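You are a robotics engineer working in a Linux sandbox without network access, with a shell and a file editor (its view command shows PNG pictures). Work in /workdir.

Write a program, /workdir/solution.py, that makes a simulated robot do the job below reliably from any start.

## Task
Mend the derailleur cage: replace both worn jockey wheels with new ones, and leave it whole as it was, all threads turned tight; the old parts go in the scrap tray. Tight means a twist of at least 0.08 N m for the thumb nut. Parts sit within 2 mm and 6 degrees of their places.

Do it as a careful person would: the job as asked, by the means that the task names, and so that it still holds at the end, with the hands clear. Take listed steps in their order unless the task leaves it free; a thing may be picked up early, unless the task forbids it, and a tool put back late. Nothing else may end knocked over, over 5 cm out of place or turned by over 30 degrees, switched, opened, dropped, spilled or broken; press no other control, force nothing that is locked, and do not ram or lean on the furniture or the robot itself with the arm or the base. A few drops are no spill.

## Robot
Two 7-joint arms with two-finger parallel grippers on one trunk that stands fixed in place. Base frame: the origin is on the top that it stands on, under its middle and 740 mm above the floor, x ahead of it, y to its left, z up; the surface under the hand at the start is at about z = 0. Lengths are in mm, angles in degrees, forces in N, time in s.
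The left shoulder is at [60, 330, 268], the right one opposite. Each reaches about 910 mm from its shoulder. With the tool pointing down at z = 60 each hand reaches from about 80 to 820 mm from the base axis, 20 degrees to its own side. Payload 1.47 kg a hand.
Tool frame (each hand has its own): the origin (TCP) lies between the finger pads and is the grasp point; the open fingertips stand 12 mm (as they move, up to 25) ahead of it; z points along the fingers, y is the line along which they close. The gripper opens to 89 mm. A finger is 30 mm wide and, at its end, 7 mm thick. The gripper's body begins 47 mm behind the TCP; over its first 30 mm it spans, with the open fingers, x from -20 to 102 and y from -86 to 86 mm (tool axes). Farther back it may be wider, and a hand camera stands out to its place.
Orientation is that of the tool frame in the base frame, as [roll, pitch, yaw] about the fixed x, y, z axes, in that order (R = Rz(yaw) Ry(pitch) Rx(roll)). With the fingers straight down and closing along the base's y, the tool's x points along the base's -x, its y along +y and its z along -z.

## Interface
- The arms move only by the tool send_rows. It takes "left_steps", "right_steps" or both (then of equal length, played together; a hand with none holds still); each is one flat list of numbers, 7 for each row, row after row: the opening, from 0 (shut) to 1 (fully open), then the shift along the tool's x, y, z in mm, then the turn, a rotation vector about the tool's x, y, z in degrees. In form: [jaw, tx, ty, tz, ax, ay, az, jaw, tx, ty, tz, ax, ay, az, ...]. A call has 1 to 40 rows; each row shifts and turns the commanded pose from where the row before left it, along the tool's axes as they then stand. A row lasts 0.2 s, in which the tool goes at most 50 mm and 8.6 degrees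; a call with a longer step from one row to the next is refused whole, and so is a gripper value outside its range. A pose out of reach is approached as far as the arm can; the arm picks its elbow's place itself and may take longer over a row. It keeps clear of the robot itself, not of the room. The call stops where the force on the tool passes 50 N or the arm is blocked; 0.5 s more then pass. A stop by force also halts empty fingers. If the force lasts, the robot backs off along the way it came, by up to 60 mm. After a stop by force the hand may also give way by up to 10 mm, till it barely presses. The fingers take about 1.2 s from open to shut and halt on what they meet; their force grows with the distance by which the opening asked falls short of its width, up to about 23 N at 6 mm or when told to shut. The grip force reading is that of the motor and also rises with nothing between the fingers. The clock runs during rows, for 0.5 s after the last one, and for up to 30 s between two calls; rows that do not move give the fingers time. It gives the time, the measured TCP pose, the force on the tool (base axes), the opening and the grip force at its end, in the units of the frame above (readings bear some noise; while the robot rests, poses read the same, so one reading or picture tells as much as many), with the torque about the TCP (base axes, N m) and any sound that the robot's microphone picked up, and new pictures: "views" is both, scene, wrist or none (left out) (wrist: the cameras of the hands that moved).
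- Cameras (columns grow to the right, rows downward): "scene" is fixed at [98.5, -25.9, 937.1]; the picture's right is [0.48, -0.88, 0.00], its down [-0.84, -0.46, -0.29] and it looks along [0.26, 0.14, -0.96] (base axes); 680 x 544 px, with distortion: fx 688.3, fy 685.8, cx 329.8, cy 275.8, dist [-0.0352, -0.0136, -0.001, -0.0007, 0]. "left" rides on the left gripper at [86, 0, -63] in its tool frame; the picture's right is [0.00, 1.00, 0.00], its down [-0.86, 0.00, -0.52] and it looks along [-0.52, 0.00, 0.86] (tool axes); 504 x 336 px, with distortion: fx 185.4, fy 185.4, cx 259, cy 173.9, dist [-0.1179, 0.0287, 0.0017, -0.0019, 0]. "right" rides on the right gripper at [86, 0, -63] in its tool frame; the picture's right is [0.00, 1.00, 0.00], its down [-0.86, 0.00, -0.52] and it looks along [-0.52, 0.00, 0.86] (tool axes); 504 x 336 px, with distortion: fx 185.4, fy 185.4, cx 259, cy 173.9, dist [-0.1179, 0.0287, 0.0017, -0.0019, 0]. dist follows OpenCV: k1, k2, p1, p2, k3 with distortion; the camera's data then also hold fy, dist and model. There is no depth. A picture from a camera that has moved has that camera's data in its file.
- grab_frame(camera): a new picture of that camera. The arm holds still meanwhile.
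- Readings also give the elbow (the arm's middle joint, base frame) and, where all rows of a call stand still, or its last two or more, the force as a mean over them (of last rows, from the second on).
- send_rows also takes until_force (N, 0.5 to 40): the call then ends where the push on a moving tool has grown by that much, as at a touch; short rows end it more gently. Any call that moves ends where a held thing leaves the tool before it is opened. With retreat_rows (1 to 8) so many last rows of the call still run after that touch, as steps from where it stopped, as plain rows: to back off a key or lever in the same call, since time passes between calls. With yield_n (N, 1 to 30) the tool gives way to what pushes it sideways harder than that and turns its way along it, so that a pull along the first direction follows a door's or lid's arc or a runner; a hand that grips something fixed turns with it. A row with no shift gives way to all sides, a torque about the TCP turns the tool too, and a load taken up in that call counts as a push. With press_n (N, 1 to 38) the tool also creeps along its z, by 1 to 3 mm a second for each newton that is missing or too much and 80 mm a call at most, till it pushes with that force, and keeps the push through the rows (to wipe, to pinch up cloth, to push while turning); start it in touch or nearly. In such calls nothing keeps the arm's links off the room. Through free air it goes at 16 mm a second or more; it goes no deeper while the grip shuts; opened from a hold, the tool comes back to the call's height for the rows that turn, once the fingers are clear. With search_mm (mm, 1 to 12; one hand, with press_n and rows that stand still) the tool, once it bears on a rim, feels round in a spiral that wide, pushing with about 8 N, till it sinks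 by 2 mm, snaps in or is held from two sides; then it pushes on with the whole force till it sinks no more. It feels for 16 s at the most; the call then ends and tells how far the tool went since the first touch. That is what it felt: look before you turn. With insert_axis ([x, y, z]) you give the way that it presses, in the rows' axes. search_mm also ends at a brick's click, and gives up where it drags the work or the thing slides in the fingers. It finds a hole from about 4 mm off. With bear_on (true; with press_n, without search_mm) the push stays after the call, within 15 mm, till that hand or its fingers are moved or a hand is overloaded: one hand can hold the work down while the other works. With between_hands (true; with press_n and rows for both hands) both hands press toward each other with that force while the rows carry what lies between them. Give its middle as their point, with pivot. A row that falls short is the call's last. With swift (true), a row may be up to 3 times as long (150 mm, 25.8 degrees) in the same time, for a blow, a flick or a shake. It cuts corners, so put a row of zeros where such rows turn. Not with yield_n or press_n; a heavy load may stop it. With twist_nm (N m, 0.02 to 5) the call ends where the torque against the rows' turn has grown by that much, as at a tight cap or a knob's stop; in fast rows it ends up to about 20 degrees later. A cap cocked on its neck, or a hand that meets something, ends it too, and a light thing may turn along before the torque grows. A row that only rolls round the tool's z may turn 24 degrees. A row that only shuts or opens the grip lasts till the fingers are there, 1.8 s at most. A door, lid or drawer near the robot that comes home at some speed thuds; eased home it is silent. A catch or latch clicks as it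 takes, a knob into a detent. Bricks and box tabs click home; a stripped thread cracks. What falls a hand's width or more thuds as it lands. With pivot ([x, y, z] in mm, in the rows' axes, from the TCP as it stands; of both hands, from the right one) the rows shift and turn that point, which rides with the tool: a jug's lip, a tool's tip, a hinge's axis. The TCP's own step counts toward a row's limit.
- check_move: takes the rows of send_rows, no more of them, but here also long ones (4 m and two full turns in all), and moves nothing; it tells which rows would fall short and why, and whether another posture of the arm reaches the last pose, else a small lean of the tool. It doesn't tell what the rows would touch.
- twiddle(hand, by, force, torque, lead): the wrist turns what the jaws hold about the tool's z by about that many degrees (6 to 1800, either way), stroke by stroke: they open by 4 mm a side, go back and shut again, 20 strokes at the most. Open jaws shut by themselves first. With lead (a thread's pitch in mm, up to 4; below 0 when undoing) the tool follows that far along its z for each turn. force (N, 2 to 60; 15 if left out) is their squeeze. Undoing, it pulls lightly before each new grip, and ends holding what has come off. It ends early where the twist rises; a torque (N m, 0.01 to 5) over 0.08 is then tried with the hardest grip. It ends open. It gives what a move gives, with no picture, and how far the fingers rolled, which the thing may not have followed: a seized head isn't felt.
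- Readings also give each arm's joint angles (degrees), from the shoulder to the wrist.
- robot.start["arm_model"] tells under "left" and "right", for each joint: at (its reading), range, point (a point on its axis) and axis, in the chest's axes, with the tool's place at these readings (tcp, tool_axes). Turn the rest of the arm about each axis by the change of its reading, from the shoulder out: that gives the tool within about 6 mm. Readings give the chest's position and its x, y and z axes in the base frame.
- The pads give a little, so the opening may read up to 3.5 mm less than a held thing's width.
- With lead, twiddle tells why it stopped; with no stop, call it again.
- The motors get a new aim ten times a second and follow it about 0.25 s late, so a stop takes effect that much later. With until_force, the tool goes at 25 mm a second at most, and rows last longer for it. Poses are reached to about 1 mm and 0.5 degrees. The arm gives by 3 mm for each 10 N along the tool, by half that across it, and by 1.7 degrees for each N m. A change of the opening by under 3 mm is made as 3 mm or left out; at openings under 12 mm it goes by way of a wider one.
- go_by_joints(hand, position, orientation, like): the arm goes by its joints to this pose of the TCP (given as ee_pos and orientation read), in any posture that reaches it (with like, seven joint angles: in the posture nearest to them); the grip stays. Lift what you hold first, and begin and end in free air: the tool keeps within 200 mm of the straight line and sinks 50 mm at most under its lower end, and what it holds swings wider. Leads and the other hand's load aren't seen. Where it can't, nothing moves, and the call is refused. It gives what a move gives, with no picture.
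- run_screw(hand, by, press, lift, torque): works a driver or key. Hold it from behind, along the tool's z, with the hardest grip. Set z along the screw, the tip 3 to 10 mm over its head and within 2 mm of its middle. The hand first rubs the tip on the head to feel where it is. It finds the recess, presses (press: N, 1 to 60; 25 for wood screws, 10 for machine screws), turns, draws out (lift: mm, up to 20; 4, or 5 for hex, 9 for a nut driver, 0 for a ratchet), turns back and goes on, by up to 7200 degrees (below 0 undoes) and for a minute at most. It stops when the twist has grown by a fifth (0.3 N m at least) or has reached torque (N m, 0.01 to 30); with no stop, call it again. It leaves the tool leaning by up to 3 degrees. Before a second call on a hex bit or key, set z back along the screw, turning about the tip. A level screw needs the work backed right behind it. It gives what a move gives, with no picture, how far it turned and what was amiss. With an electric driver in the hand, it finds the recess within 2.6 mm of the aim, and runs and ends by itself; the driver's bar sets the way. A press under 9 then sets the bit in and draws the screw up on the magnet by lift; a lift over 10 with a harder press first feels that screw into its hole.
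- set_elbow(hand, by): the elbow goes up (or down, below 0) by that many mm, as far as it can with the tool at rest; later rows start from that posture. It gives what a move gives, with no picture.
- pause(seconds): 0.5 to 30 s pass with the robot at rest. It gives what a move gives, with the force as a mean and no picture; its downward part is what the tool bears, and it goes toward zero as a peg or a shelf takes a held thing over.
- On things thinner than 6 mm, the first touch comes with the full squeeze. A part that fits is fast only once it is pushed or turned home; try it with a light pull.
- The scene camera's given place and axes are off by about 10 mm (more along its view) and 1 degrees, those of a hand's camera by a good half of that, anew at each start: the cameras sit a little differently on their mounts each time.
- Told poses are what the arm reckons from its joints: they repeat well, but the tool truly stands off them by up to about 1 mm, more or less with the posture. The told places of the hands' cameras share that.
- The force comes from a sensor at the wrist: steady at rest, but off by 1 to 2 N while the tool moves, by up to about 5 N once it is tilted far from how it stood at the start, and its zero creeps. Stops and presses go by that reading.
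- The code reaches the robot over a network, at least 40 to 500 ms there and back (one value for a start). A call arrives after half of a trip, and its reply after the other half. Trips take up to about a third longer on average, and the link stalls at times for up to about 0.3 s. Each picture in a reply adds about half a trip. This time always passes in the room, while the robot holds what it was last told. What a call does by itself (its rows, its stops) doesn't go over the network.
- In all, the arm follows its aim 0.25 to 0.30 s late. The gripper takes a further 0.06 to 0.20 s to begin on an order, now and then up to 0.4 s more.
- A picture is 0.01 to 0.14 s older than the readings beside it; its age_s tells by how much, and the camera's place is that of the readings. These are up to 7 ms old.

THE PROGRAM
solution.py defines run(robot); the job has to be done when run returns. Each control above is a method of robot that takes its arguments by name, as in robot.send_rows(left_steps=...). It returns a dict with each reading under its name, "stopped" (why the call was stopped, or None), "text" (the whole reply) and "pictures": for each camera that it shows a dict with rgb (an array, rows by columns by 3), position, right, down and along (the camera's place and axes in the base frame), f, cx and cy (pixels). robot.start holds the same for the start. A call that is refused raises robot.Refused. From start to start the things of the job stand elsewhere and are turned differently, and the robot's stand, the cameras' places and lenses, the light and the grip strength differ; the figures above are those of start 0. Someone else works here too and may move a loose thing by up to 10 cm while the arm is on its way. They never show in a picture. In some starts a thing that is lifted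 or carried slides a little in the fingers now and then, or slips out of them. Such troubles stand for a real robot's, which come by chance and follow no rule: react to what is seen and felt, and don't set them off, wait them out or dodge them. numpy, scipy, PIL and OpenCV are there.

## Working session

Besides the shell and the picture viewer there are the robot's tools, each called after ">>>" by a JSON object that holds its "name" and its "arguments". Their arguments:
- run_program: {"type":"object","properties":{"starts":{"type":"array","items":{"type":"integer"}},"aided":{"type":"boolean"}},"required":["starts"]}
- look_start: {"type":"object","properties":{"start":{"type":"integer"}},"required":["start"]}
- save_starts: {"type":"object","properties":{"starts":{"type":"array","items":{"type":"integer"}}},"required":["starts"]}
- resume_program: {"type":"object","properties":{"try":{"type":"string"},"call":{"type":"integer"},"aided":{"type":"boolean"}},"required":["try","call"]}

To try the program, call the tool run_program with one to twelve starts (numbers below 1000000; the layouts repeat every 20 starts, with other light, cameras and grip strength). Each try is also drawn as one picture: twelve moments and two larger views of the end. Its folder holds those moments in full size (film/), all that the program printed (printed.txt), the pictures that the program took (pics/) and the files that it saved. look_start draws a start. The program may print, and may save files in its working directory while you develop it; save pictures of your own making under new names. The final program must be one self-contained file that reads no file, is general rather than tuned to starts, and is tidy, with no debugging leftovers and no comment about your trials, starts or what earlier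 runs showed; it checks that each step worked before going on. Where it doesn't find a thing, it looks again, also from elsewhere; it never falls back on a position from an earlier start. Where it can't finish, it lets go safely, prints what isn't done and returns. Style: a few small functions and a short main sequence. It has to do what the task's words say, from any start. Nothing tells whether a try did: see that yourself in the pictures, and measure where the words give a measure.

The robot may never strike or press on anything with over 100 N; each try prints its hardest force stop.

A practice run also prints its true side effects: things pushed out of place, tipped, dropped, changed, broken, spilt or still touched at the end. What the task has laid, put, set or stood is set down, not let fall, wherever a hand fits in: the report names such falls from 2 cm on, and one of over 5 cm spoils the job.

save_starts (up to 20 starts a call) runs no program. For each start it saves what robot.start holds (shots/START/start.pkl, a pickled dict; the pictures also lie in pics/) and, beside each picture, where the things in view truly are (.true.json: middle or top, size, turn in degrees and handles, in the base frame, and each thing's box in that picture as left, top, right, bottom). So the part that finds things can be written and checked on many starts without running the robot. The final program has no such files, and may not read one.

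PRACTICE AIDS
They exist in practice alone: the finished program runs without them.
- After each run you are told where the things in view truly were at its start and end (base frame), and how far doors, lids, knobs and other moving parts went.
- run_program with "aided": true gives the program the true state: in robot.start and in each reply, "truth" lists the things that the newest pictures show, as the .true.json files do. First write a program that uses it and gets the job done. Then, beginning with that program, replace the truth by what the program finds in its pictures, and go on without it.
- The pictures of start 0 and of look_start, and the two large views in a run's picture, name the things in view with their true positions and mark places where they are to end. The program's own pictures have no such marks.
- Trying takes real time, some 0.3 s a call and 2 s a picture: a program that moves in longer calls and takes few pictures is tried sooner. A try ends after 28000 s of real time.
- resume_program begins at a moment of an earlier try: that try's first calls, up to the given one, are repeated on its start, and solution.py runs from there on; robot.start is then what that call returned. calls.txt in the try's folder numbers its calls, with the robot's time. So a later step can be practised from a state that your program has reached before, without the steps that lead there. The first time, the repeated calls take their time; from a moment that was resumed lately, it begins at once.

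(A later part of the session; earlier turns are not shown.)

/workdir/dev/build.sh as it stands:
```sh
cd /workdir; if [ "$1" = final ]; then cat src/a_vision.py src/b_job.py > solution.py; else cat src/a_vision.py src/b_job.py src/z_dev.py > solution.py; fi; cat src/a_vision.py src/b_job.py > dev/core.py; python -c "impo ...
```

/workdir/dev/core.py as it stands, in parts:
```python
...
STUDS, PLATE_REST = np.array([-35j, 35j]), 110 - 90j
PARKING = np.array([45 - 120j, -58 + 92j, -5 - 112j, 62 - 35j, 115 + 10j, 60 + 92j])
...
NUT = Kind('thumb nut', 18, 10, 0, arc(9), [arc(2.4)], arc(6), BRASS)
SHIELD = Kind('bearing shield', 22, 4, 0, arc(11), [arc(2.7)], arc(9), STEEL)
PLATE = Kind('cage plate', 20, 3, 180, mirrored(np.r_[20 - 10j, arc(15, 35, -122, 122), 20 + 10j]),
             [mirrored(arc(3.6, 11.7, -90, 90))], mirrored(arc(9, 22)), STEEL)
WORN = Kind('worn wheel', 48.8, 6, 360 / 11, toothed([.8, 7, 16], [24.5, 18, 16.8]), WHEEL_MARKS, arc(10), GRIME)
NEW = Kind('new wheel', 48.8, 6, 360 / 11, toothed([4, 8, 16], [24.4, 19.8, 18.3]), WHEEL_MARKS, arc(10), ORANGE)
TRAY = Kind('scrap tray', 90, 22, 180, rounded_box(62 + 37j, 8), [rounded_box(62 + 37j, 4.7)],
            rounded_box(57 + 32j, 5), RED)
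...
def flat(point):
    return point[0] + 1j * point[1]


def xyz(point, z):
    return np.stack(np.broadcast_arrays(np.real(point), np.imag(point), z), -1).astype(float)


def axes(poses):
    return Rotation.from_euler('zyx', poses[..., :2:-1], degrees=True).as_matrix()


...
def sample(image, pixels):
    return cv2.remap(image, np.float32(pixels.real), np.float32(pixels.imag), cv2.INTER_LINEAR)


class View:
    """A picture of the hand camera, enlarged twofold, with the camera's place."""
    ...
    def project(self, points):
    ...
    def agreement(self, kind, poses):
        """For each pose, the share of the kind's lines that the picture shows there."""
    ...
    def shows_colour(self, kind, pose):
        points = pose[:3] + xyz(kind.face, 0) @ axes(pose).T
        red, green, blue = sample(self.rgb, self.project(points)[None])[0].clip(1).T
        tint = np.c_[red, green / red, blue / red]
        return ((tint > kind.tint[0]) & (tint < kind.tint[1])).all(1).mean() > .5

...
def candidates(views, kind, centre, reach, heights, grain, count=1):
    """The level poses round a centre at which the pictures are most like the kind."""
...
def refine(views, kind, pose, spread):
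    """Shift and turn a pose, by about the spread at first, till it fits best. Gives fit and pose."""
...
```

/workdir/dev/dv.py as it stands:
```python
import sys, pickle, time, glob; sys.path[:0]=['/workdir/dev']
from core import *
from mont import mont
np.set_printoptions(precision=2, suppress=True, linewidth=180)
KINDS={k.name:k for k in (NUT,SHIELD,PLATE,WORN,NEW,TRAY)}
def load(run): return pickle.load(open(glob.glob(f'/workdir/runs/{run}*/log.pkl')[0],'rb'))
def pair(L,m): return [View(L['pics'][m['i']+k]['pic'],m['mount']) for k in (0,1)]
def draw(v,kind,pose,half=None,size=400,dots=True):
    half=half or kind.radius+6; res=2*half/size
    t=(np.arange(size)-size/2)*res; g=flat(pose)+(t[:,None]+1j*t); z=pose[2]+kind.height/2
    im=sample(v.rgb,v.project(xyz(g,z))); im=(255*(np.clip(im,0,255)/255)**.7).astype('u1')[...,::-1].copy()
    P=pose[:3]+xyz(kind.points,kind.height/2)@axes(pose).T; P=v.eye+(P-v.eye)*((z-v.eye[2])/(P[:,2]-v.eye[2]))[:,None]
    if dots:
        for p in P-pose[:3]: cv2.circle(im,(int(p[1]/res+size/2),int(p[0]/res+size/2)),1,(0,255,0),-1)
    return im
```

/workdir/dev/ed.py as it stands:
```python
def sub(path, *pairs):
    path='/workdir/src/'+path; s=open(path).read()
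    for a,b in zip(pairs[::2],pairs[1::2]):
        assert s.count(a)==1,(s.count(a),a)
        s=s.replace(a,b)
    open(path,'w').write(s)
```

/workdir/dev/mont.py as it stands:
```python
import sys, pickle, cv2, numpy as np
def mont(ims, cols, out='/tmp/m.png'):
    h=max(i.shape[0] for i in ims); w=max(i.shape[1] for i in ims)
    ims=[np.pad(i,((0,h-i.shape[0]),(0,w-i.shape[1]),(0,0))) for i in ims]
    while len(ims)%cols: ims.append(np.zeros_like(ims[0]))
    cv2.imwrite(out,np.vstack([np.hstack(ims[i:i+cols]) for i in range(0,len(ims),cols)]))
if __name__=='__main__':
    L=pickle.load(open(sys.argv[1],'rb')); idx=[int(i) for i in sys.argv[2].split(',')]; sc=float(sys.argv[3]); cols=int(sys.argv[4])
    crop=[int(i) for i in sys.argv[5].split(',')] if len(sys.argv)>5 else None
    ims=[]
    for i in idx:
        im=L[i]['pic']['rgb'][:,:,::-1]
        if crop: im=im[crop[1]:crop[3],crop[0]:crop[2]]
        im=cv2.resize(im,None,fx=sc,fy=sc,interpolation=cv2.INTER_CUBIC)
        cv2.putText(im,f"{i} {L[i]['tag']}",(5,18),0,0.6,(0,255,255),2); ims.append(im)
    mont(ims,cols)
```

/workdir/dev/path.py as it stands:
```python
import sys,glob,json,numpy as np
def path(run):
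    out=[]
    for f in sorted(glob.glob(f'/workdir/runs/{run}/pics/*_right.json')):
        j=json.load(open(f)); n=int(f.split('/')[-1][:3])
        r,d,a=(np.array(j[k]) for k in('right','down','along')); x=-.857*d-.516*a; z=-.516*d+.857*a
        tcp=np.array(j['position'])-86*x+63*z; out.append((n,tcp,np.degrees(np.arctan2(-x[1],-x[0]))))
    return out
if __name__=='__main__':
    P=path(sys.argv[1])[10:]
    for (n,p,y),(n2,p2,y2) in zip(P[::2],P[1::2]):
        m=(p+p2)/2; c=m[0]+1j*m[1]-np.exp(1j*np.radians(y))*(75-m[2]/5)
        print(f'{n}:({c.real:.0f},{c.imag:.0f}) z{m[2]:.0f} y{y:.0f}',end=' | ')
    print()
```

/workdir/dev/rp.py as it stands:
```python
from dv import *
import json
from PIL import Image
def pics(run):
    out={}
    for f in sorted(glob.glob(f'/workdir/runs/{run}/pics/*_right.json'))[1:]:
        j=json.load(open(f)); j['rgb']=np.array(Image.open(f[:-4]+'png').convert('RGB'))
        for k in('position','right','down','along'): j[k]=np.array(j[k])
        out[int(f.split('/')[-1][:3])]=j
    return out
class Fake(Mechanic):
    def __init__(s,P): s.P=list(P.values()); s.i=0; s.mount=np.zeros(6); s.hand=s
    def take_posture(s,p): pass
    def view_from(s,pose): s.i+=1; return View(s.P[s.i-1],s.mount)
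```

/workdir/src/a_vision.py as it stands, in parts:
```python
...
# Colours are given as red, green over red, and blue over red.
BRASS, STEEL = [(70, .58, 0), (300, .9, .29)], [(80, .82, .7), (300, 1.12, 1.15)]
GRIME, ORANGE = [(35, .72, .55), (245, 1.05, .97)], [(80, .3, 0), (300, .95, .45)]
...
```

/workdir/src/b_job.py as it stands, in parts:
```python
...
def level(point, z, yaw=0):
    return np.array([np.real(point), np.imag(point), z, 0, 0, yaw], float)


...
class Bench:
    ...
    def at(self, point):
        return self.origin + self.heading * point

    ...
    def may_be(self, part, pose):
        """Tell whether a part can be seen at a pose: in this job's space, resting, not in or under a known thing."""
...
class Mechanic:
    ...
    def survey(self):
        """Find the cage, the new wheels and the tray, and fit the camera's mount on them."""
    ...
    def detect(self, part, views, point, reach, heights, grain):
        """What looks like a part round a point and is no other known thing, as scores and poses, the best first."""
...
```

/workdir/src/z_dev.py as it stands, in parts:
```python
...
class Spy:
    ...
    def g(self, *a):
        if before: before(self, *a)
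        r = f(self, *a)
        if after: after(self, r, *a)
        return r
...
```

```bash
cd /workdir/dev; python - <<'E'
import ed
ed.sub('a_vision.py',"[(70, .58, 0), (300, .9, .29)]","[(70, .58, 0), (300, 1.05, .31)]")
E
bash build.sh final; cd ..; awk 'length>120{print FILENAME": "FNR": "length}' solution.py; grep -nE "open\(|pickle|truth|RESUME|spotted" solution.py; diff dev/final_v3.py solution.py; md5sum solution.py; cp solution.py dev/final_v4.py; rm -rf dev/src_v5; cp -r src dev/src_v5
```

```text
90,91c90,91
< BRASS, STEEL = [(70, .58, 0), (300, .9, .29)], [(80, .82, .7), (300, 1.12, 1.15)]
< GRIME, ORANGE = [(35, .72, .55), (170, 1.05, .97)], [(80, .3, 0), (300, .7, .4)]
---
> BRASS, STEEL = [(70, .58, 0), (300, 1.05, .31)], [(80, .82, .7), (300, 1.12, 1.15)]
> GRIME, ORANGE = [(35, .72, .55), (245, 1.05, .97)], [(80, .3, 0), (300, .95, .45)]
485c485,486
<             self.new = [Part(NEW, pose) for pose in candidates([view], NEW, flat(plate), 170, [15], 1, 2)]
---
>             self.new = [Part(NEW, pose) for pose in candidates([view], NEW, flat(plate), 170, [15], 1, 8)
>                         if abs(flat(pose - plate)) > 65][:2]
677c678
<         seated = bottom + self.hang
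---
>         seated, slack = bottom + self.hang, 6 if part.kind is PLATE else 3
682c683
<             if self.holds() and hand.pose[2] > seated + (1 if nut else 3):
---
>             if self.holds() and hand.pose[2] > seated + (1 if nut else slack):
684c685
<         if not self.holds() or hand.pose[2] > seated + 3:
---
>         if not self.holds() or hand.pose[2] > seated + slack:
e4e8eca560296715cc7c05ab8ffda64c  solution.py
```

>>> {"name": "run_program", "arguments": {"starts": [301,302,303,305,307,308,313,314,315,318,319,320]}}

```text
start 301: the program ran to its end; ended at 684 s after 153 calls; force stops 0; side effects: none; picture: runs/049_start301/film.png
truly, at the start (base frame, mm): new jockey wheel middle [238.0, 105.0, 15.0], turned -90.0 degrees; new jockey wheel middle [238.0, 20.0, 15.0], turned -90.0 degrees; cage plate middle [330.0, 60.0, 52.0], turned -90.0 degrees; thumb nut middle [330.0, 95.0, 59.0], turned -90.0 degrees; thumb nut middle [330.0, 25.0, 59.0], turned -90.0 degrees; worn jockey wheel middle [330.0, 95.0, 44.0], turned -90.0 degrees; worn jockey wheel middle [330.0, 25.0, 44.0], turned -90.0 degrees; scrap tray top [295.0, -168.0, 3.0], turned -90.0 degrees; scrap tray middle [295.0, -168.0, 11.0], turned -90.0 degrees; side lens middle [310.0, -285.0, 15.0], turned -90.0 degrees; leaflet middle [633.0, -1.0, 133.0], turned -89.0 degrees; lamp lens middle [405.0, -325.0, 15.0], turned -90.0 degrees; side lens middle [310.0, -335.0, 15.0], turned -90.0 degrees; circuit board middle [222.0, -332.0, 18.0], turned -90.0 degrees; sixteen-tooth cog middle [168.0, 460.0, 21.0], turned -90.0 degrees; seventeen-tooth cog middle [235.0, 562.0, 21.0], turned -90.0 degrees
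truly, at the end (base frame, mm): bearing shield middle [330.0, 95.0, 49.0], turned -90.0 degrees; new jockey wheel middle [238.0, 105.0, 15.0], turned -90.0 degrees; bearing shield middle [330.0, 25.0, 49.0], turned -90.0 degrees; new jockey wheel middle [238.0, 20.0, 15.0], turned -90.0 degrees; cage plate middle [440.0, -29.0, 14.0], turned -90.0 degrees; thumb nut middle [271.0, 152.0, 9.0], turned -129.0 degrees; thumb nut middle [375.0, -60.0, 9.0], turned -123.0 degrees; worn jockey wheel middle [330.0, 95.0, 44.0], turned -90.0 degrees; worn jockey wheel middle [330.0, 25.0, 44.0], turned -90.0 degrees; scrap tray top [295.0, -168.0, 3.0], turned -90.0 degrees; leaflet middle [633.0, -1.0, 133.0], turned -89.0 degrees; scrap tray middle [295.0, -168.0, 11.0], turned -90.0 degrees; nineteen-tooth cog middle [235.0, 740.0, 21.0], turned -90.0 degrees; lockring middle [242.0, 650.0, 14.0], turned -90.0 degrees; lamp lens middle [405.0, -325.0, 15.0], turned -90.0 degrees
Stopped: a bearing shield was not found. Not done: open the cage, scrap the worn wheels, fit the new wheels, close the cage, tighten the nuts, check the scrap tray.

start 302: the program ran to its end; ended at 1251 s after 374 calls; force stops 0; side effects: none; picture: runs/049_start302/film.png
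truly, at the start (base frame, mm): new jockey wheel middle [238.0, 205.0, 15.0], turned -90.0 degrees; new jockey wheel middle [238.0, 120.0, 15.0], turned -90.0 degrees; cage plate middle [330.0, 160.0, 52.0], turned -90.0 degrees; thumb nut middle [330.0, 195.0, 59.0], turned -90.0 degrees; thumb nut middle [330.0, 125.0, 59.0], turned -90.0 degrees; worn jockey wheel middle [330.0, 195.0, 44.0], turned -90.0 degrees; worn jockey wheel middle [330.0, 125.0, 44.0], turned -90.0 degrees; scrap tray top [295.0, -68.0, 3.0], turned -90.0 degrees; leaflet middle [625.0, 140.0, 133.0], turned -92.0 degrees; scrap tray middle [295.0, -68.0, 11.0], turned -90.0 degrees; lamp lens middle [405.0, -225.0, 15.0], turned -90.0 degrees; side lens middle [310.0, -185.0, 15.0], turned -90.0 degrees; side lens middle [310.0, -235.0, 15.0], turned -90.0 degrees; circuit board middle [222.0, -232.0, 18.0], turned -90.0 degrees; sixteen-tooth cog middle [168.0, 560.0, 21.0], turned -90.0 degrees
truly, at the end (base frame, mm): new jockey wheel middle [330.0, 195.0, 44.0], turned -90.0 degrees; new jockey wheel middle [330.0, 125.0, 44.0], turned -89.0 degrees; cage plate middle [330.0, 160.0, 52.0], turned -90.0 degrees; thumb nut middle [330.0, 195.0, 59.0], turned -128.0 degrees; thumb nut middle [330.0, 125.0, 59.0], turned -123.0 degrees; worn jockey wheel middle [323.0, -68.0, 7.0], turned 0.0 degrees; worn jockey wheel middle [266.0, -69.0, 7.0], turned 1.0 degrees; scrap tray top [295.0, -68.0, 3.0], turned -90.0 degrees; scrap tray middle [295.0, -68.0, 11.0], turned -90.0 degrees; side lens middle [310.0, -185.0, 15.0], turned -90.0 degrees; lamp lens middle [405.0, -225.0, 15.0], turned -90.0 degrees; side lens middle [310.0, -235.0, 15.0], turned -90.0 degrees; circuit board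 middle [222.0, -232.0, 18.0], turned -90.0 degrees; leaflet middle [625.0, 140.0, 133.0], turned -92.0 degrees; mirror cup middle [222.0, -325.0, 9.0], turned -90.0 degrees; lamp shell middle [330.0, -360.0, 12.0], turned -90.0 degrees
The cage is mended.

start 303: the program ran to its end; ended at 1315 s after 380 calls; force stops 0; side effects: none; picture: runs/049_start303/film.png
truly, at the start (base frame, mm): new jockey wheel middle [188.0, 105.0, 15.0], turned -90.0 degrees; new jockey wheel middle [188.0, 20.0, 15.0], turned -90.0 degrees; cage plate middle [280.0, 60.0, 52.0], turned -90.0 degrees; thumb nut middle [280.0, 95.0, 59.0], turned -90.0 degrees; thumb nut middle [280.0, 25.0, 59.0], turned -90.0 degrees; worn jockey wheel middle [280.0, 95.0, 44.0], turned -90.0 degrees; worn jockey wheel middle [280.0, 25.0, 44.0], turned -90.0 degrees; scrap tray top [245.0, -168.0, 3.0], turned -90.0 degrees; leaflet middle [574.0, -3.0, 133.0], turned -93.0 degrees; lamp lens middle [355.0, -325.0, 15.0], turned -90.0 degrees; scrap tray middle [245.0, -168.0, 11.0], turned -90.0 degrees; side lens middle [260.0, -285.0, 15.0], turned -90.0 degrees; side lens middle [260.0, -335.0, 15.0], turned -90.0 degrees; leaflet middle [539.0, -460.0, 133.0], turned -90.0 degrees; leaflet middle [349.0, 650.0, 133.0], turned -90.0 degrees; circuit board middle [172.0, -332.0, 18.0], turned -90.0 degrees
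truly, at the end (base frame, mm): new jockey wheel middle [280.0, 95.0, 44.0], turned -91.0 degrees; new jockey wheel middle [280.0, 25.0, 44.0], turned -90.0 degrees; cage plate middle [280.0, 60.0, 52.0], turned -90.0 degrees; thumb nut middle [280.0, 95.0, 59.0], turned -116.0 degrees; thumb nut middle [280.0, 25.0, 59.0], turned -120.0 degrees; worn jockey wheel middle [276.0, -167.0, 7.0], turned -1.0 degrees; worn jockey wheel middle [216.0, -168.0, 7.0], turned 0.0 degrees; scrap tray top [245.0, -168.0, 3.0], turned -90.0 degrees; scrap tray middle [245.0, -168.0, 11.0], turned -90.0 degrees; side lens middle [260.0, -285.0, 15.0], turned -90.0 degrees; lamp lens middle [355.0, -325.0, 15.0], turned -90.0 degrees; side lens middle [260.0, -335.0, 15.0], turned -90.0 degrees; circuit board middle [172.0, -332.0, 18.0], turned -90.0 degrees; leaflet middle [574.0, -3.0, 133.0], turned -93.0 degrees; mirror cup middle [172.0, -425.0, 9.0], turned -90.0 degrees; lamp shell middle [280.0, -460.0, 12.0], turned -90.0 degrees
The cage is mended.

start 305: the program ran to its end; ended at 1423 s after 378 calls; force stops 0; side effects: none; picture: runs/049_start305/film.png
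truly, at the start (base frame, mm): new jockey wheel middle [188.0, 105.0, 15.0], turned -90.0 degrees; new jockey wheel middle [188.0, 20.0, 15.0], turned -90.0 degrees; cage plate middle [280.0, 60.0, 52.0], turned -90.0 degrees; thumb nut middle [280.0, 95.0, 59.0], turned -90.0 degrees; thumb nut middle [280.0, 25.0, 59.0], turned -90.0 degrees; worn jockey wheel middle [280.0, 95.0, 44.0], turned -90.0 degrees; worn jockey wheel middle [280.0, 25.0, 44.0], turned -90.0 degrees; scrap tray top [245.0, -168.0, 3.0], turned -90.0 degrees; leaflet middle [578.0, -5.0, 133.0], turned -89.0 degrees; scrap tray middle [245.0, -168.0, 11.0], turned -90.0 degrees; side lens middle [260.0, -285.0, 15.0], turned -90.0 degrees; lamp lens middle [355.0, -325.0, 15.0], turned -90.0 degrees; side lens middle [260.0, -335.0, 15.0], turned -90.0 degrees; circuit board middle [172.0, -332.0, 18.0], turned -90.0 degrees; leaflet middle [539.0, -460.0, 133.0], turned -90.0 degrees
truly, at the end (base frame, mm): new jockey wheel middle [280.0, 95.0, 44.0], turned -90.0 degrees; new jockey wheel middle [280.0, 25.0, 44.0], turned -90.0 degrees; cage plate middle [280.0, 60.0, 52.0], turned -90.0 degrees; thumb nut middle [280.0, 95.0, 59.0], turned -121.0 degrees; thumb nut middle [280.0, 25.0, 59.0], turned -119.0 degrees; worn jockey wheel middle [276.0, -167.0, 7.0], turned 0.0 degrees; worn jockey wheel middle [214.0, -168.0, 7.0], turned 0.0 degrees; scrap tray top [245.0, -168.0, 3.0], turned -90.0 degrees; scrap tray middle [245.0, -168.0, 11.0], turned -90.0 degrees; side lens middle [260.0, -285.0, 15.0], turned -90.0 degrees; lamp lens middle [355.0, -325.0, 15.0], turned -90.0 degrees; side lens middle [260.0, -335.0, 15.0], turned -90.0 degrees; circuit board middle [172.0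, -332.0, 18.0], turned -90.0 degrees; leaflet middle [578.0, -5.0, 133.0], turned -89.0 degrees; mirror cup middle [172.0, -425.0, 9.0], turned -90.0 degrees; lamp shell middle [280.0, -460.0, 12.0], turned -90.0 degrees
The cage is mended.

start 307: the program ran to its end; ended at 1295 s after 373 calls; force stops 0; side effects: none; picture: runs/049_start307/film.png
truly, at the start (base frame, mm): new jockey wheel middle [238.0, 205.0, 15.0], turned -90.0 degrees; new jockey wheel middle [238.0, 120.0, 15.0], turned -90.0 degrees; cage plate middle [330.0, 160.0, 52.0], turned -90.0 degrees; thumb nut middle [330.0, 195.0, 59.0], turned -90.0 degrees; thumb nut middle [330.0, 125.0, 59.0], turned -90.0 degrees; worn jockey wheel middle [330.0, 195.0, 44.0], turned -90.0 degrees; worn jockey wheel middle [330.0, 125.0, 44.0], turned -90.0 degrees; scrap tray top [295.0, -68.0, 3.0], turned -90.0 degrees; leaflet middle [623.0, 151.0, 133.0], turned -90.0 degrees; scrap tray middle [295.0, -68.0, 11.0], turned -90.0 degrees; leaflet middle [399.0, 750.0, 133.0], turned -90.0 degrees; lamp lens middle [405.0, -225.0, 15.0], turned -90.0 degrees; side lens middle [310.0, -185.0, 15.0], turned -90.0 degrees; seventeen-tooth cog middle [235.0, 662.0, 21.0], turned -90.0 degrees; side lens middle [310.0, -235.0, 15.0], turned -90.0 degrees; leaflet middle [589.0, -360.0, 133.0], turned -90.0 degrees
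truly, at the end (base frame, mm): new jockey wheel middle [330.0, 195.0, 44.0], turned -90.0 degrees; new jockey wheel middle [330.0, 125.0, 44.0], turned -90.0 degrees; cage plate middle [330.0, 160.0, 52.0], turned -89.0 degrees; thumb nut middle [330.0, 195.0, 59.0], turned -122.0 degrees; thumb nut middle [330.0, 125.0, 59.0], turned -122.0 degrees; worn jockey wheel middle [324.0, -65.0, 7.0], turned 2.0 degrees; worn jockey wheel middle [266.0, -66.0, 7.0], turned -4.0 degrees; scrap tray top [295.0, -67.0, 3.0], turned -90.0 degrees; scrap tray middle [295.0, -67.0, 11.0], turned -90.0 degrees; side lens middle [310.0, -185.0, 15.0], turned -90.0 degrees; lamp lens middle [405.0, -225.0, 15.0], turned -90.0 degrees; side lens middle [310.0, -235.0, 15.0], turned -90.0 degrees; circuit board middle [222.0, -232.0, 18.0], turned -90.0 degrees; leaflet middle [623.0, 151.0, 133.0], turned -90.0 degrees; mirror cup middle [222.0, -325.0, 9.0], turned -90.0 degrees; lamp shell middle [330.0, -360.0, 12.0], turned -90.0 degrees
The cage is mended.

start 308: the program ran to its end; ended at 1287 s after 373 calls; force stops 0; side effects: none; picture: runs/049_start308/film.png
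truly, at the start (base frame, mm): new jockey wheel middle [238.0, 155.0, 15.0], turned -90.0 degrees; new jockey wheel middle [238.0, 69.0, 15.0], turned -95.0 degrees; cage plate middle [330.0, 110.0, 52.0], turned -90.0 degrees; thumb nut middle [330.0, 145.0, 59.0], turned -90.0 degrees; thumb nut middle [330.0, 75.0, 59.0], turned -90.0 degrees; worn jockey wheel middle [330.0, 145.0, 44.0], turned -90.0 degrees; worn jockey wheel middle [330.0, 75.0, 44.0], turned -90.0 degrees; scrap tray top [295.0, -118.0, 3.0], turned -90.0 degrees; scrap tray middle [295.0, -118.0, 11.0], turned -90.0 degrees; leaflet middle [614.0, 44.0, 133.0], turned -90.0 degrees; side lens middle [310.0, -235.0, 15.0], turned -90.0 degrees; lamp lens middle [405.0, -275.0, 15.0], turned -90.0 degrees; side lens middle [310.0, -285.0, 15.0], turned -90.0 degrees; circuit board middle [222.0, -282.0, 18.0], turned -90.0 degrees; sixteen-tooth cog middle [168.0, 510.0, 21.0], turned -90.0 degrees
truly, at the end (base frame, mm): new jockey wheel middle [330.0, 145.0, 44.0], turned -91.0 degrees; new jockey wheel middle [330.0, 75.0, 44.0], turned -94.0 degrees; cage plate middle [330.0, 110.0, 52.0], turned -90.0 degrees; thumb nut middle [330.0, 145.0, 59.0], turned -122.0 degrees; thumb nut middle [330.0, 75.0, 59.0], turned -122.0 degrees; worn jockey wheel middle [325.0, -117.0, 7.0], turned 0.0 degrees; worn jockey wheel middle [267.0, -116.0, 7.0], turned -1.0 degrees; scrap tray top [295.0, -117.0, 3.0], turned -90.0 degrees; scrap tray middle [295.0, -117.0, 11.0], turned -90.0 degrees; side lens middle [310.0, -235.0, 15.0], turned -90.0 degrees; lamp lens middle [405.0, -275.0, 15.0], turned -90.0 degrees; side lens middle [310.0, -285.0, 15.0], turned -90.0 degrees; circuit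 board middle [222.0, -282.0, 18.0], turned -90.0 degrees; leaflet middle [614.0, 44.0, 133.0], turned -90.0 degrees; mirror cup middle [222.0, -375.0, 9.0], turned -90.0 degrees; lamp shell middle [330.0, -410.0, 12.0], turned -90.0 degrees
The cage is mended.

start 313: the program ran to its end; ended at 1259 s after 371 calls; force stops 0; side effects: none; picture: runs/049_start313/film.png
truly, at the start (base frame, mm): new jockey wheel middle [238.0, 155.0, 15.0], turned -90.0 degrees; new jockey wheel middle [238.0, 70.0, 15.0], turned -90.0 degrees; cage plate middle [330.0, 110.0, 52.0], turned -90.0 degrees; thumb nut middle [330.0, 145.0, 59.0], turned -90.0 degrees; thumb nut middle [330.0, 75.0, 59.0], turned -90.0 degrees; worn jockey wheel middle [330.0, 145.0, 44.0], turned -90.0 degrees; worn jockey wheel middle [330.0, 75.0, 44.0], turned -90.0 degrees; scrap tray top [295.0, -118.0, 3.0], turned -90.0 degrees; scrap tray middle [295.0, -118.0, 11.0], turned -90.0 degrees; leaflet middle [626.0, 51.0, 133.0], turned -92.0 degrees; side lens middle [310.0, -235.0, 15.0], turned -90.0 degrees; lamp lens middle [405.0, -275.0, 15.0], turned -90.0 degrees; side lens middle [310.0, -285.0, 15.0], turned -90.0 degrees; circuit board middle [222.0, -282.0, 18.0], turned -90.0 degrees
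truly, at the end (base frame, mm): new jockey wheel middle [330.0, 145.0, 44.0], turned -90.0 degrees; new jockey wheel middle [330.0, 75.0, 44.0], turned -90.0 degrees; cage plate middle [330.0, 110.0, 52.0], turned -90.0 degrees; thumb nut middle [330.0, 145.0, 59.0], turned 167.0 degrees; thumb nut middle [330.0, 75.0, 59.0], turned 166.0 degrees; worn jockey wheel middle [325.0, -117.0, 7.0], turned -1.0 degrees; worn jockey wheel middle [264.0, -118.0, 7.0], turned 0.0 degrees; scrap tray top [295.0, -118.0, 3.0], turned -90.0 degrees; scrap tray middle [295.0, -118.0, 11.0], turned -90.0 degrees; side lens middle [310.0, -235.0, 15.0], turned -90.0 degrees; lamp lens middle [405.0, -275.0, 15.0], turned -90.0 degrees; side lens middle [310.0, -285.0, 15.0], turned -90.0 degrees; circuit board middle [222.0, -282.0, 18.0], turned -90.0 degrees; leaflet middle [626.0, 51.0, 133.0], turned -92.0 degrees; mirror cup middle [222.0, -375.0, 9.0], turned -90.0 degrees; lamp shell middle [330.0, -410.0, 12.0], turned -90.0 degrees
The cage is mended.

start 314: the program ran to its end; ended at 1306 s after 374 calls; force stops 0; side effects: none; picture: runs/049_start314/film.png
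truly, at the start (base frame, mm): new jockey wheel middle [238.0, 155.0, 15.0], turned -90.0 degrees; new jockey wheel middle [238.0, 70.0, 15.0], turned -90.0 degrees; cage plate middle [330.0, 110.0, 52.0], turned -90.0 degrees; thumb nut middle [330.0, 145.0, 59.0], turned -90.0 degrees; thumb nut middle [330.0, 75.0, 59.0], turned -90.0 degrees; worn jockey wheel middle [330.0, 145.0, 44.0], turned -90.0 degrees; worn jockey wheel middle [330.0, 75.0, 44.0], turned -90.0 degrees; scrap tray top [295.0, -118.0, 3.0], turned -90.0 degrees; scrap tray middle [295.0, -118.0, 11.0], turned -90.0 degrees; leaflet middle [627.0, 54.0, 133.0], turned -88.0 degrees; side lens middle [310.0, -235.0, 15.0], turned -90.0 degrees; lamp lens middle [405.0, -275.0, 15.0], turned -90.0 degrees; side lens middle [310.0, -285.0, 15.0], turned -90.0 degrees; leaflet middle [398.0, 700.0, 133.0], turned -90.0 degrees; circuit board middle [222.0, -282.0, 18.0], turned -90.0 degrees; seventeen-tooth cog middle [235.0, 612.0, 21.0], turned -90.0 degrees
truly, at the end (base frame, mm): new jockey wheel middle [330.0, 145.0, 44.0], turned -90.0 degrees; new jockey wheel middle [330.0, 75.0, 44.0], turned -90.0 degrees; cage plate middle [330.0, 110.0, 52.0], turned -91.0 degrees; thumb nut middle [330.0, 145.0, 59.0], turned -105.0 degrees; thumb nut middle [330.0, 75.0, 59.0], turned -97.0 degrees; worn jockey wheel middle [325.0, -117.0, 7.0], turned 0.0 degrees; worn jockey wheel middle [266.0, -117.0, 7.0], turned 0.0 degrees; scrap tray top [295.0, -117.0, 3.0], turned -90.0 degrees; scrap tray middle [295.0, -117.0, 11.0], turned -90.0 degrees; side lens middle [310.0, -235.0, 15.0], turned -90.0 degrees; lamp lens middle [405.0, -275.0, 15.0], turned -90.0 degrees; side lens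 middle [310.0, -285.0, 15.0], turned -90.0 degrees; circuit board middle [222.0, -282.0, 18.0], turned -90.0 degrees; leaflet middle [627.0, 54.0, 133.0], turned -88.0 degrees; mirror cup middle [222.0, -375.0, 9.0], turned -90.0 degrees; lamp shell middle [330.0, -410.0, 12.0], turned -90.0 degrees
The cage is mended.

start 315: the program ran to its end; ended at 1310 s after 372 calls; force stops 0; side effects: none; picture: runs/049_start315/film.png
truly, at the start (base frame, mm): new jockey wheel middle [238.0, 155.0, 15.0], turned -90.0 degrees; new jockey wheel middle [238.0, 70.0, 15.0], turned -90.0 degrees; cage plate middle [330.0, 110.0, 52.0], turned -90.0 degrees; thumb nut middle [330.0, 145.0, 59.0], turned -90.0 degrees; thumb nut middle [330.0, 75.0, 59.0], turned -90.0 degrees; worn jockey wheel middle [330.0, 145.0, 44.0], turned -90.0 degrees; worn jockey wheel middle [330.0, 75.0, 44.0], turned -90.0 degrees; scrap tray top [295.0, -118.0, 3.0], turned -90.0 degrees; scrap tray middle [295.0, -118.0, 11.0], turned -90.0 degrees; leaflet middle [628.0, 54.0, 133.0], turned -91.0 degrees; side lens middle [310.0, -235.0, 15.0], turned -90.0 degrees; lamp lens middle [405.0, -275.0, 15.0], turned -90.0 degrees; sixteen-tooth cog middle [168.0, 510.0, 21.0], turned -90.0 degrees; side lens middle [310.0, -285.0, 15.0], turned -90.0 degrees; seventeen-tooth cog middle [235.0, 612.0, 21.0], turned -90.0 degrees; leaflet middle [398.0, 700.0, 133.0], turned -90.0 degrees
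truly, at the end (base frame, mm): new jockey wheel middle [330.0, 145.0, 44.0], turned -90.0 degrees; new jockey wheel middle [330.0, 75.0, 44.0], turned -90.0 degrees; cage plate middle [330.0, 110.0, 52.0], turned -90.0 degrees; thumb nut middle [330.0, 145.0, 59.0], turned -120.0 degrees; thumb nut middle [330.0, 75.0, 59.0], turned -107.0 degrees; worn jockey wheel middle [325.0, -117.0, 7.0], turned 1.0 degrees; worn jockey wheel middle [264.0, -117.0, 7.0], turned 0.0 degrees; scrap tray top [295.0, -117.0, 3.0], turned -90.0 degrees; scrap tray middle [295.0, -117.0, 11.0], turned -90.0 degrees; side lens middle [310.0, -235.0, 15.0], turned -90.0 degrees; lamp lens middle [405.0, -275.0, 15.0], turned -90.0 degrees; side lens middle [310.0, -285.0, 15.0], turned -90.0 degrees; circuit board middle [222.0, -282.0, 18.0], turned -90.0 degrees; leaflet middle [628.0, 54.0, 133.0], turned -91.0 degrees; mirror cup middle [222.0, -375.0, 9.0], turned -90.0 degrees; lamp shell middle [330.0, -410.0, 12.0], turned -90.0 degrees
The cage is mended.

start 318: the program ran to its end; ended at 1315 s after 389 calls; force stops 0; side effects: none; picture: runs/049_start318/film.png
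truly, at the start (base frame, mm): new jockey wheel middle [238.0, 155.0, 15.0], turned -90.0 degrees; new jockey wheel middle [238.0, 70.0, 15.0], turned -90.0 degrees; cage plate middle [330.0, 110.0, 52.0], turned -90.0 degrees; thumb nut middle [330.0, 145.0, 59.0], turned -90.0 degrees; thumb nut middle [330.0, 75.0, 59.0], turned -90.0 degrees; worn jockey wheel middle [330.0, 145.0, 44.0], turned -90.0 degrees; worn jockey wheel middle [330.0, 75.0, 44.0], turned -90.0 degrees; scrap tray top [295.0, -118.0, 3.0], turned -90.0 degrees; scrap tray middle [295.0, -118.0, 11.0], turned -90.0 degrees; leaflet middle [621.0, 88.0, 133.0], turned -94.0 degrees; side lens middle [310.0, -235.0, 15.0], turned -90.0 degrees; lamp lens middle [405.0, -275.0, 15.0], turned -90.0 degrees; leaflet middle [399.0, 700.0, 133.0], turned -90.0 degrees; sixteen-tooth cog middle [168.0, 510.0, 21.0], turned -90.0 degrees; side lens middle [310.0, -285.0, 15.0], turned -90.0 degrees; seventeen-tooth cog middle [235.0, 612.0, 21.0], turned -90.0 degrees
truly, at the end (base frame, mm): new jockey wheel middle [330.0, 145.0, 44.0], turned -90.0 degrees; new jockey wheel middle [330.0, 75.0, 44.0], turned -90.0 degrees; cage plate middle [330.0, 110.0, 52.0], turned -91.0 degrees; thumb nut middle [330.0, 145.0, 59.0], turned -179.0 degrees; thumb nut middle [330.0, 75.0, 59.0], turned -176.0 degrees; worn jockey wheel middle [325.0, -117.0, 7.0], turned -9.0 degrees; worn jockey wheel middle [266.0, -117.0, 7.0], turned 0.0 degrees; scrap tray top [295.0, -118.0, 3.0], turned -90.0 degrees; scrap tray middle [295.0, -118.0, 11.0], turned -90.0 degrees; side lens middle [310.0, -235.0, 15.0], turned -90.0 degrees; lamp lens middle [405.0, -275.0, 15.0], turned -90.0 degrees; side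 lens middle [310.0, -285.0, 15.0], turned -90.0 degrees; circuit board middle [222.0, -282.0, 18.0], turned -90.0 degrees; leaflet middle [621.0, 88.0, 133.0], turned -94.0 degrees; mirror cup middle [222.0, -375.0, 9.0], turned -90.0 degrees; lamp shell middle [330.0, -410.0, 12.0], turned -90.0 degrees
The cage is mended.

start 319: the program ran to its end; ended at 1397 s after 373 calls; force stops 0; side effects: none; picture: runs/049_start319/film.png
truly, at the start (base frame, mm): new jockey wheel middle [238.0, 155.0, 15.0], turned -90.0 degrees; new jockey wheel middle [238.0, 70.0, 15.0], turned -90.0 degrees; cage plate middle [330.0, 110.0, 52.0], turned -90.0 degrees; thumb nut middle [330.0, 145.0, 59.0], turned -90.0 degrees; thumb nut middle [330.0, 75.0, 59.0], turned -90.0 degrees; worn jockey wheel middle [330.0, 145.0, 44.0], turned -90.0 degrees; worn jockey wheel middle [330.0, 75.0, 44.0], turned -90.0 degrees; scrap tray top [295.0, -118.0, 3.0], turned -90.0 degrees; scrap tray middle [295.0, -118.0, 11.0], turned -90.0 degrees; leaflet middle [628.0, 50.0, 133.0], turned -92.0 degrees; side lens middle [310.0, -235.0, 15.0], turned -90.0 degrees; lamp lens middle [405.0, -275.0, 15.0], turned -90.0 degrees; side lens middle [310.0, -285.0, 15.0], turned -90.0 degrees; circuit board middle [222.0, -282.0, 18.0], turned -90.0 degrees; sixteen-tooth cog middle [168.0, 510.0, 21.0], turned -90.0 degrees
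truly, at the end (base frame, mm): new jockey wheel middle [330.0, 145.0, 44.0], turned -90.0 degrees; new jockey wheel middle [330.0, 75.0, 44.0], turned -90.0 degrees; cage plate middle [330.0, 110.0, 52.0], turned -90.0 degrees; thumb nut middle [330.0, 145.0, 59.0], turned -123.0 degrees; thumb nut middle [330.0, 75.0, 59.0], turned -123.0 degrees; worn jockey wheel middle [323.0, -118.0, 7.0], turned 1.0 degrees; worn jockey wheel middle [264.0, -118.0, 7.0], turned 0.0 degrees; scrap tray top [295.0, -118.0, 3.0], turned -90.0 degrees; scrap tray middle [295.0, -118.0, 11.0], turned -90.0 degrees; side lens middle [310.0, -235.0, 15.0], turned -90.0 degrees; lamp lens middle [405.0, -275.0, 15.0], turned -90.0 degrees; side lens middle [310.0, -285.0, 15.0], turned -90.0 degrees; circuit board middle [222.0, -282.0, 18.0], turned -90.0 degrees; leaflet middle [628.0, 50.0, 133.0], turned -92.0 degrees; mirror cup middle [222.0, -375.0, 9.0], turned -90.0 degrees; lamp shell middle [330.0, -410.0, 12.0], turned -90.0 degrees
The cage is mended.

start 320: the program ran to its end; ended at 1402 s after 375 calls; force stops 0; side effects: none; picture: runs/049_start320/film.png
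truly, at the start (base frame, mm): new jockey wheel middle [238.0, 155.0, 15.0], turned -90.0 degrees; new jockey wheel middle [238.0, 70.0, 15.0], turned -90.0 degrees; cage plate middle [330.0, 110.0, 52.0], turned -90.0 degrees; thumb nut middle [330.0, 145.0, 59.0], turned -90.0 degrees; thumb nut middle [330.0, 75.0, 59.0], turned -90.0 degrees; worn jockey wheel middle [330.0, 145.0, 44.0], turned -90.0 degrees; worn jockey wheel middle [330.0, 75.0, 44.0], turned -90.0 degrees; scrap tray top [295.0, -118.0, 3.0], turned -90.0 degrees; scrap tray middle [295.0, -118.0, 11.0], turned -90.0 degrees; leaflet middle [621.0, 37.0, 133.0], turned -93.0 degrees; side lens middle [310.0, -235.0, 15.0], turned -90.0 degrees; lamp lens middle [405.0, -275.0, 15.0], turned -90.0 degrees; side lens middle [310.0, -285.0, 15.0], turned -90.0 degrees; circuit board middle [222.0, -282.0, 18.0], turned -90.0 degrees; leaflet middle [589.0, -410.0, 133.0], turned -90.0 degrees
truly, at the end (base frame, mm): new jockey wheel middle [330.0, 145.0, 44.0], turned -94.0 degrees; new jockey wheel middle [330.0, 75.0, 44.0], turned -99.0 degrees; cage plate middle [330.0, 110.0, 52.0], turned -90.0 degrees; thumb nut middle [330.0, 145.0, 59.0], turned -74.0 degrees; thumb nut middle [330.0, 75.0, 59.0], turned -73.0 degrees; worn jockey wheel middle [324.0, -118.0, 7.0], turned 0.0 degrees; worn jockey wheel middle [265.0, -117.0, 7.0], turned -1.0 degrees; scrap tray top [295.0, -118.0, 3.0], turned -90.0 degrees; scrap tray middle [295.0, -118.0, 11.0], turned -90.0 degrees; side lens middle [310.0, -235.0, 15.0], turned -90.0 degrees; lamp lens middle [405.0, -275.0, 15.0], turned -90.0 degrees; side lens middle [310.0, -285.0, 15.0], turned -90.0 degrees; circuit board middle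 [222.0, -282.0, 18.0], turned -90.0 degrees; leaflet middle [621.0, 37.0, 133.0], turned -93.0 degrees; mirror cup middle [222.0, -375.0, 9.0], turned -90.0 degrees; lamp shell middle [330.0, -410.0, 12.0], turned -90.0 degrees
The cage is mended.
```

```bash
cd /workdir/dev; python path.py 049_start301; cat > t26.py <<'E'
from rp import *
P=pics('049_start301'); job=Fake(P); job.survey(); print(job.mount,job.bench.origin)
K=list(P); print(K)
job.nuts[0].pose=level(375-60j,9); job.nuts[1].pose=level(271+152j,9); job.plate.pose=level(440-29j,13.5,90)
i=9+12; ims=[]
for i in (i,i+2):
    vs=[View(P[k],job.mount) for k in K[i:i+2]]; part=job.shields[0]; g=part.pose
    print(K[i],[(round(f,2),p) for f,p in job.detect(part,vs,flat(g),15,g[2]+np.arange(-9,10,3),.5)])
    for r in candidates(vs,SHIELD,flat(g),15,g[2]+np.arange(-9,10,3),.5,3):
        f,p=refine(vs,SHIELD,r,[1,1,2,0,0,2]); print('  ',r,'%.2f'%f,p,job.bench.may_be(part,p),[v.shows_colour(SHIELD,p) for v in vs])
    f,p=refine(vs,SHIELD,g,[1,1,2,0,0,2]); print('  true',f,p,[v.agreement(SHIELD,p[None]) for v in vs])
    for v in vs:
        r,gg,b=sample(v.rgb,v.project(p[:3]+xyz(SHIELD.face,0)@axes(p).T)[None])[0].clip(1).T; print(np.median(np.c_[r,gg/r,b/r],0))
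    ims+=[draw(v,SHIELD,p,half=30,size=330) for v in vs]
mont(ims,4)
E
python t26.py
```

```text
33:(333,25) z101 y0 | 58:(376,-60) z102 y0 | 62:(331,95) z101 y-0 | 86:(273,152) z101 y0 | 91:(331,60) z101 y0 | 107:(441,-29) z101 y0 | 111:(331,25) z101 y0 | 115:(331,25) z101 y-180 | 122:(264,60) z201 y0 | 126:(283,89) z201 y-90 | 130:(324,43) z111 y-180 | 134:(271,60) z111 y-0 | 138:(332,25) z202 y-0 | 143:(332,-105) z202 y-0 | 147:(330,154) z202 y0 | 151:(273,153) z101 y0 | 155:(273,153) z101 y-180 | 160:(221,26) z202 y0 | 164:(203,69) z101 y-0 | 168:(203,69) z101 y-180 | 172:(401,26) z203 y0 | 
[-0.98 -3.75 -8.22 -0.17  0.39  0.33] (331.2105152492575+60.11182024544898j)
[7, 12, 15, 17, 20, 22, 25, 27, 30, 33, 35, 58, 60, 62, 65, 86, 89, 91, 93, 107, 109, 111, 113, 115, 117, 122, 124, 126, 128, 130, 132, 134, 136, 138, 141, 143, 145, 147, 149, 151, 153, 155, 157, 160, 162, 164, 166, 168, 170, 172, 174]
111 [(np.float64(0.56), array([332.28,  25.06,  48.24,  -0.  ,   0.  ,  -0.89])), (np.float64(0.17), array([345.16,  42.4 ,  57.46,   0.  ,   0.  ,   2.78])), (np.float64(0.14), array([316.46,   9.8 ,  46.21,  -0.  ,  -0.  ,  -0.55])), (np.float64(0.12), array([315.92,  10.68,  47.52, -25.  ,  -5.88,  -0.96]))]
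   [331.27  25.11  49.     0.     0.     0.  ] 0.56 [332.28  25.06  48.24  -0.     0.    -0.89] True [np.False_, np.False_]
   [317.77  11.61  49.     0.     0.     0.  ] 0.14 [316.46   9.8   46.21  -0.    -0.    -0.55] True [np.False_, np.False_]
   [343.27  40.11  58.     0.     0.     0.  ] 0.17 [345.16  42.4   57.46   0.     0.     2.78] True [np.False_, np.False_]
  true 0.5555674602287328 [332.28  25.06  48.24  -0.     0.    -0.89] [array([0.55]), array([0.56])]
[143.29   0.8    0.67]
[148.79   0.79   0.66]
115 [(np.float64(0.61), array([331.54,  25.14,  49.37,  -0.  ,  -0.  ,  -4.52])), (np.float64(0.2), array([343.07,  41.56,  53.4 ,   0.  ,   0.  ,   1.41])), (np.float64(0.18), array([344.17,  42.56,  57.49,  16.69,  -6.29,   1.2 ])), (np.float64(0.17), array([346.05,   9.89,  46.39,  -0.  ,  -0.  ,  -0.56])), (np.float64(0.16), array([344.88,   9.81,  46.9 ,   3.4 , -29.13,   5.04]))]
   [331.77  25.11  49.     0.     0.     0.  ] 0.61 [331.54  25.14  49.37  -0.    -0.    -4.52] True [np.False_, np.False_]
   [346.27  10.11  46.     0.     0.     0.  ] 0.17 [346.05   9.89  46.39  -0.    -0.    -0.56] True [np.False_, np.False_]
   [343.27  40.11  49.     0.     0.     0.  ] 0.20 [343.07  41.56  53.4    0.     0.     1.41] True [np.False_, np.False_]
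  true 0.6124394860858975 [331.56  25.13  49.4   -0.     0.    -4.4 ] [array([0.56]), array([0.66])]
[107.02   0.79   0.65]
[206.98   0.81   0.69]
```

View /tmp/m.png

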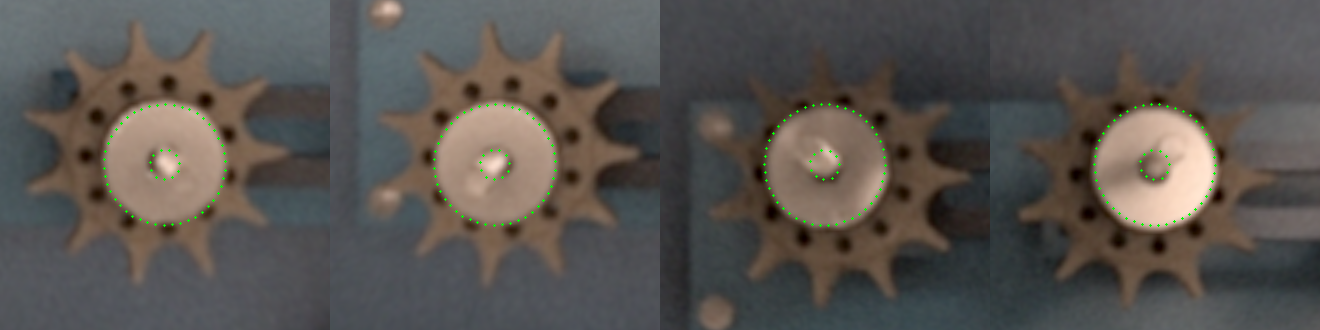

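```bash
cd /workdir/dev; cat > t27.py <<'E'
from rp import *
import os
from multiprocessing import Pool
def face(v,k,p):
    return sample(v.rgb,v.project(p[:3]+xyz(k.face,0)@axes(p).T)[None])[0].clip(1)
def one(run):
    P=pics(run); job=Fake(P); job.survey(); K=list(P); b=job.bench
    board=np.median(np.vstack([sample(v.rgb,v.project(xyz(b.at(PARKING)[None],4)))[0] for v in job.first_views]),0)
    pl=np.vstack([face(v,PLATE,job.plate.pose) for v in job.first_views]); plate=np.median(pl,0)
    out=[]; spots=[(NUT,s,59) for s in STUDS]+[(SHIELD,s,49) for s in STUDS]+[(k,s,44) for s in STUDS for k in (WORN,NEW)]+[(PLATE,0,52.5),(PLATE,PLATE_REST,13.5),(NUT,45-120j,9),(NUT,-58+92j,9),(SHIELD,-5-112j,6),(SHIELD,62-35j,6),(NEW,-92-40j,15),(NEW,-92+45j,15),(WORN,-65-228j,7),(WORN,-5-228j,7),(TRAY,-35-228j,11)]
    import path
    T=path.path(run)[10:]
    for (n,p,y),(n2,p2,y2) in zip(T[::2],T[1::2]):
        m=(p+p2)/2; c=m[0]+1j*m[1]-np.exp(1j*np.radians(y))*(75-m[2]/5); vs=[View(P[k],job.mount) for k in (n,n2)]; best=[]
        for k,s,z in spots:
            if abs(b.at(s)-c)<6 and abs(m[2]-max(100,2*k.radius))<6:
                r=candidates(vs,k,c,6,[z],max(.5,k.radius/70))[0]; f,q=refine(vs,k,r,[1,1,2,0,0,2])
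                if abs(q[2]-z)<3: best.append((f,k.name,[face(v,k,q) for v in vs]))
        if best and max(x[0] for x in best)>.42: out.append(max(best,key=lambda x:x[0]))
    return run,board,plate,out
if __name__=='__main__':
    runs=[r.split('/')[-1] for p in('025','041','047','049') for r in sorted(glob.glob(f'/workdir/runs/{p}_*'))]
    with Pool(os.cpu_count()) as p: R=p.map(one,runs)
    pickle.dump(R,open('/tmp/col.pkl','wb'))
E
time OMP_NUM_THREADS=1 python t27.py; cat > t28.py <<'E'
from dv import *
R=pickle.load(open('/tmp/col.pkl','rb'))
T=lambda c:np.stack([c[...,0],c[...,1]/c[...,0],c[...,2]/c[...,0]],-1)
B=np.array([r[1] for r in R]); Pl=np.array([r[2] for r in R]); B0=np.median(B,0); P0=np.median(Pl,0)
print('board',B0,T(B).min(0),T(B).max(0),'plate',P0,T(Pl).min(0),T(Pl).max(0))
for name,gain in [('raw',lambda r:1),('board',lambda r:B0/r[1]),('plate',lambda r:P0/r[2])]:
    print(name)
    for k in KINDS:
        v=np.array([T(np.median(c*gain(r),0)) for r in R if not r[0].endswith('222') for f,n,cs in r[3] if n==k for c in cs])
        w=np.array([T(np.median(c*gain(r),0)) for r in R if r[0].endswith('222') for f,n,cs in r[3] if n==k for c in cs])
        print('  %-15s'%k,len(v),np.percentile(v,.5,axis=0),np.percentile(v,99.5,axis=0),'| 222',w.min(0),w.max(0))
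E
python t28.py
```

```text
Still running in the background as job /tmp/bash_jobs.1000/08fa1fd90f14 (pid 8591).
```

```bash
cat /tmp/bash_jobs.1000/08fa1fd90f14/std*; nproc
```

```text
real	16m40.428s
user	31m10.115s
sys	0m8.292s
board [42.2  54.62 64.08] [29.52  1.06  1.14] [86.92  1.48  1.89] plate [124.85 106.31  80.23] [102.61   0.7    0.49] [245.74   0.94   0.79]
raw
  thumb nut       696 [113.53   0.59   0.13] [230.92   0.8    0.24] | 222 [254.19   0.75   0.23] [255.15   1.     0.35]
  bearing shield  600 [116.58   0.8    0.69] [217.82   1.05   1.06] | 222 [253.37   0.99   0.95] [254.96   1.     1.  ]
  cage plate      342 [123.06   0.8    0.67] [202.45   1.06   1.06] | 222 [253.52   1.     0.99] [254.76   1.     1.  ]
  worn wheel      512 [66.96  0.79  0.61] [124.57   0.99   0.89] | 222 [118.64   0.88   0.73] [212.     0.91   0.78]
  new wheel       406 [118.63   0.46   0.11] [251.58   0.96   0.93] | 222 [183.64   0.46   0.14] [253.53   0.9    0.41]
  scrap tray      460 [66.88  0.36  0.29] [127.29   0.48   0.44] | 222 [155.59   0.42   0.38] [199.93   0.47   0.42]
board
  thumb nut       696 [110.13   0.67   0.15] [240.95   0.74   0.21] | 222 [123.42   0.76   0.22] [125.33   1.01   0.34]
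  bearing shield  600 [107.57   0.92   0.82] [220.94   0.99   0.92] | 222 [123.02   1.     0.94] [125.22   1.01   0.98]
  cage plate      342 [110.73   0.91   0.81] [207.06   0.98   0.91] | 222 [123.09   1.     0.96] [125.17   1.01   0.98]
  worn wheel      512 [60.13  0.83  0.65] [129.44   0.93   0.85] | 222 [58.29  0.88  0.71] [104.16   0.91   0.77]
  new wheel       406 [123.74   0.46   0.11] [269.8    0.92   0.84] | 222 [90.22  0.46  0.13] [124.56   0.9    0.4 ]
  scrap tray      460 [59.59  0.35  0.29] [123.08   0.45   0.38] | 222 [75.54  0.42  0.37] [98.23  0.48  0.42]
plate
  thumb nut       696 [125.1    0.69   0.15] [224.53   0.75   0.22] | 222 [129.23   0.73   0.21] [139.49   1.     0.33]
  bearing shield  600 [125.53   0.93   0.81] [204.6    0.98   0.98] | 222 [128.94   0.97   0.88] [139.38   1.     0.95]
  cage plate      342 [131.2    0.93   0.81] [200.54   0.98   0.96] | 222 [128.98   0.97   0.92] [139.13   1.     0.95]
  worn wheel      512 [70.91  0.84  0.65] [133.57   0.96   0.86] | 222 [60.27  0.85  0.68] [107.71   0.91   0.73]
  new wheel       406 [130.02   0.47   0.11] [245.47   0.94   0.86] | 222 [93.3   0.46  0.13] [138.09   0.88   0.37]
  scrap tray      460 [71.04  0.36  0.29] [120.08   0.45   0.4 ] | 222 [81.66  0.41  0.35] [104.18   0.47   0.4 ]
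2
```

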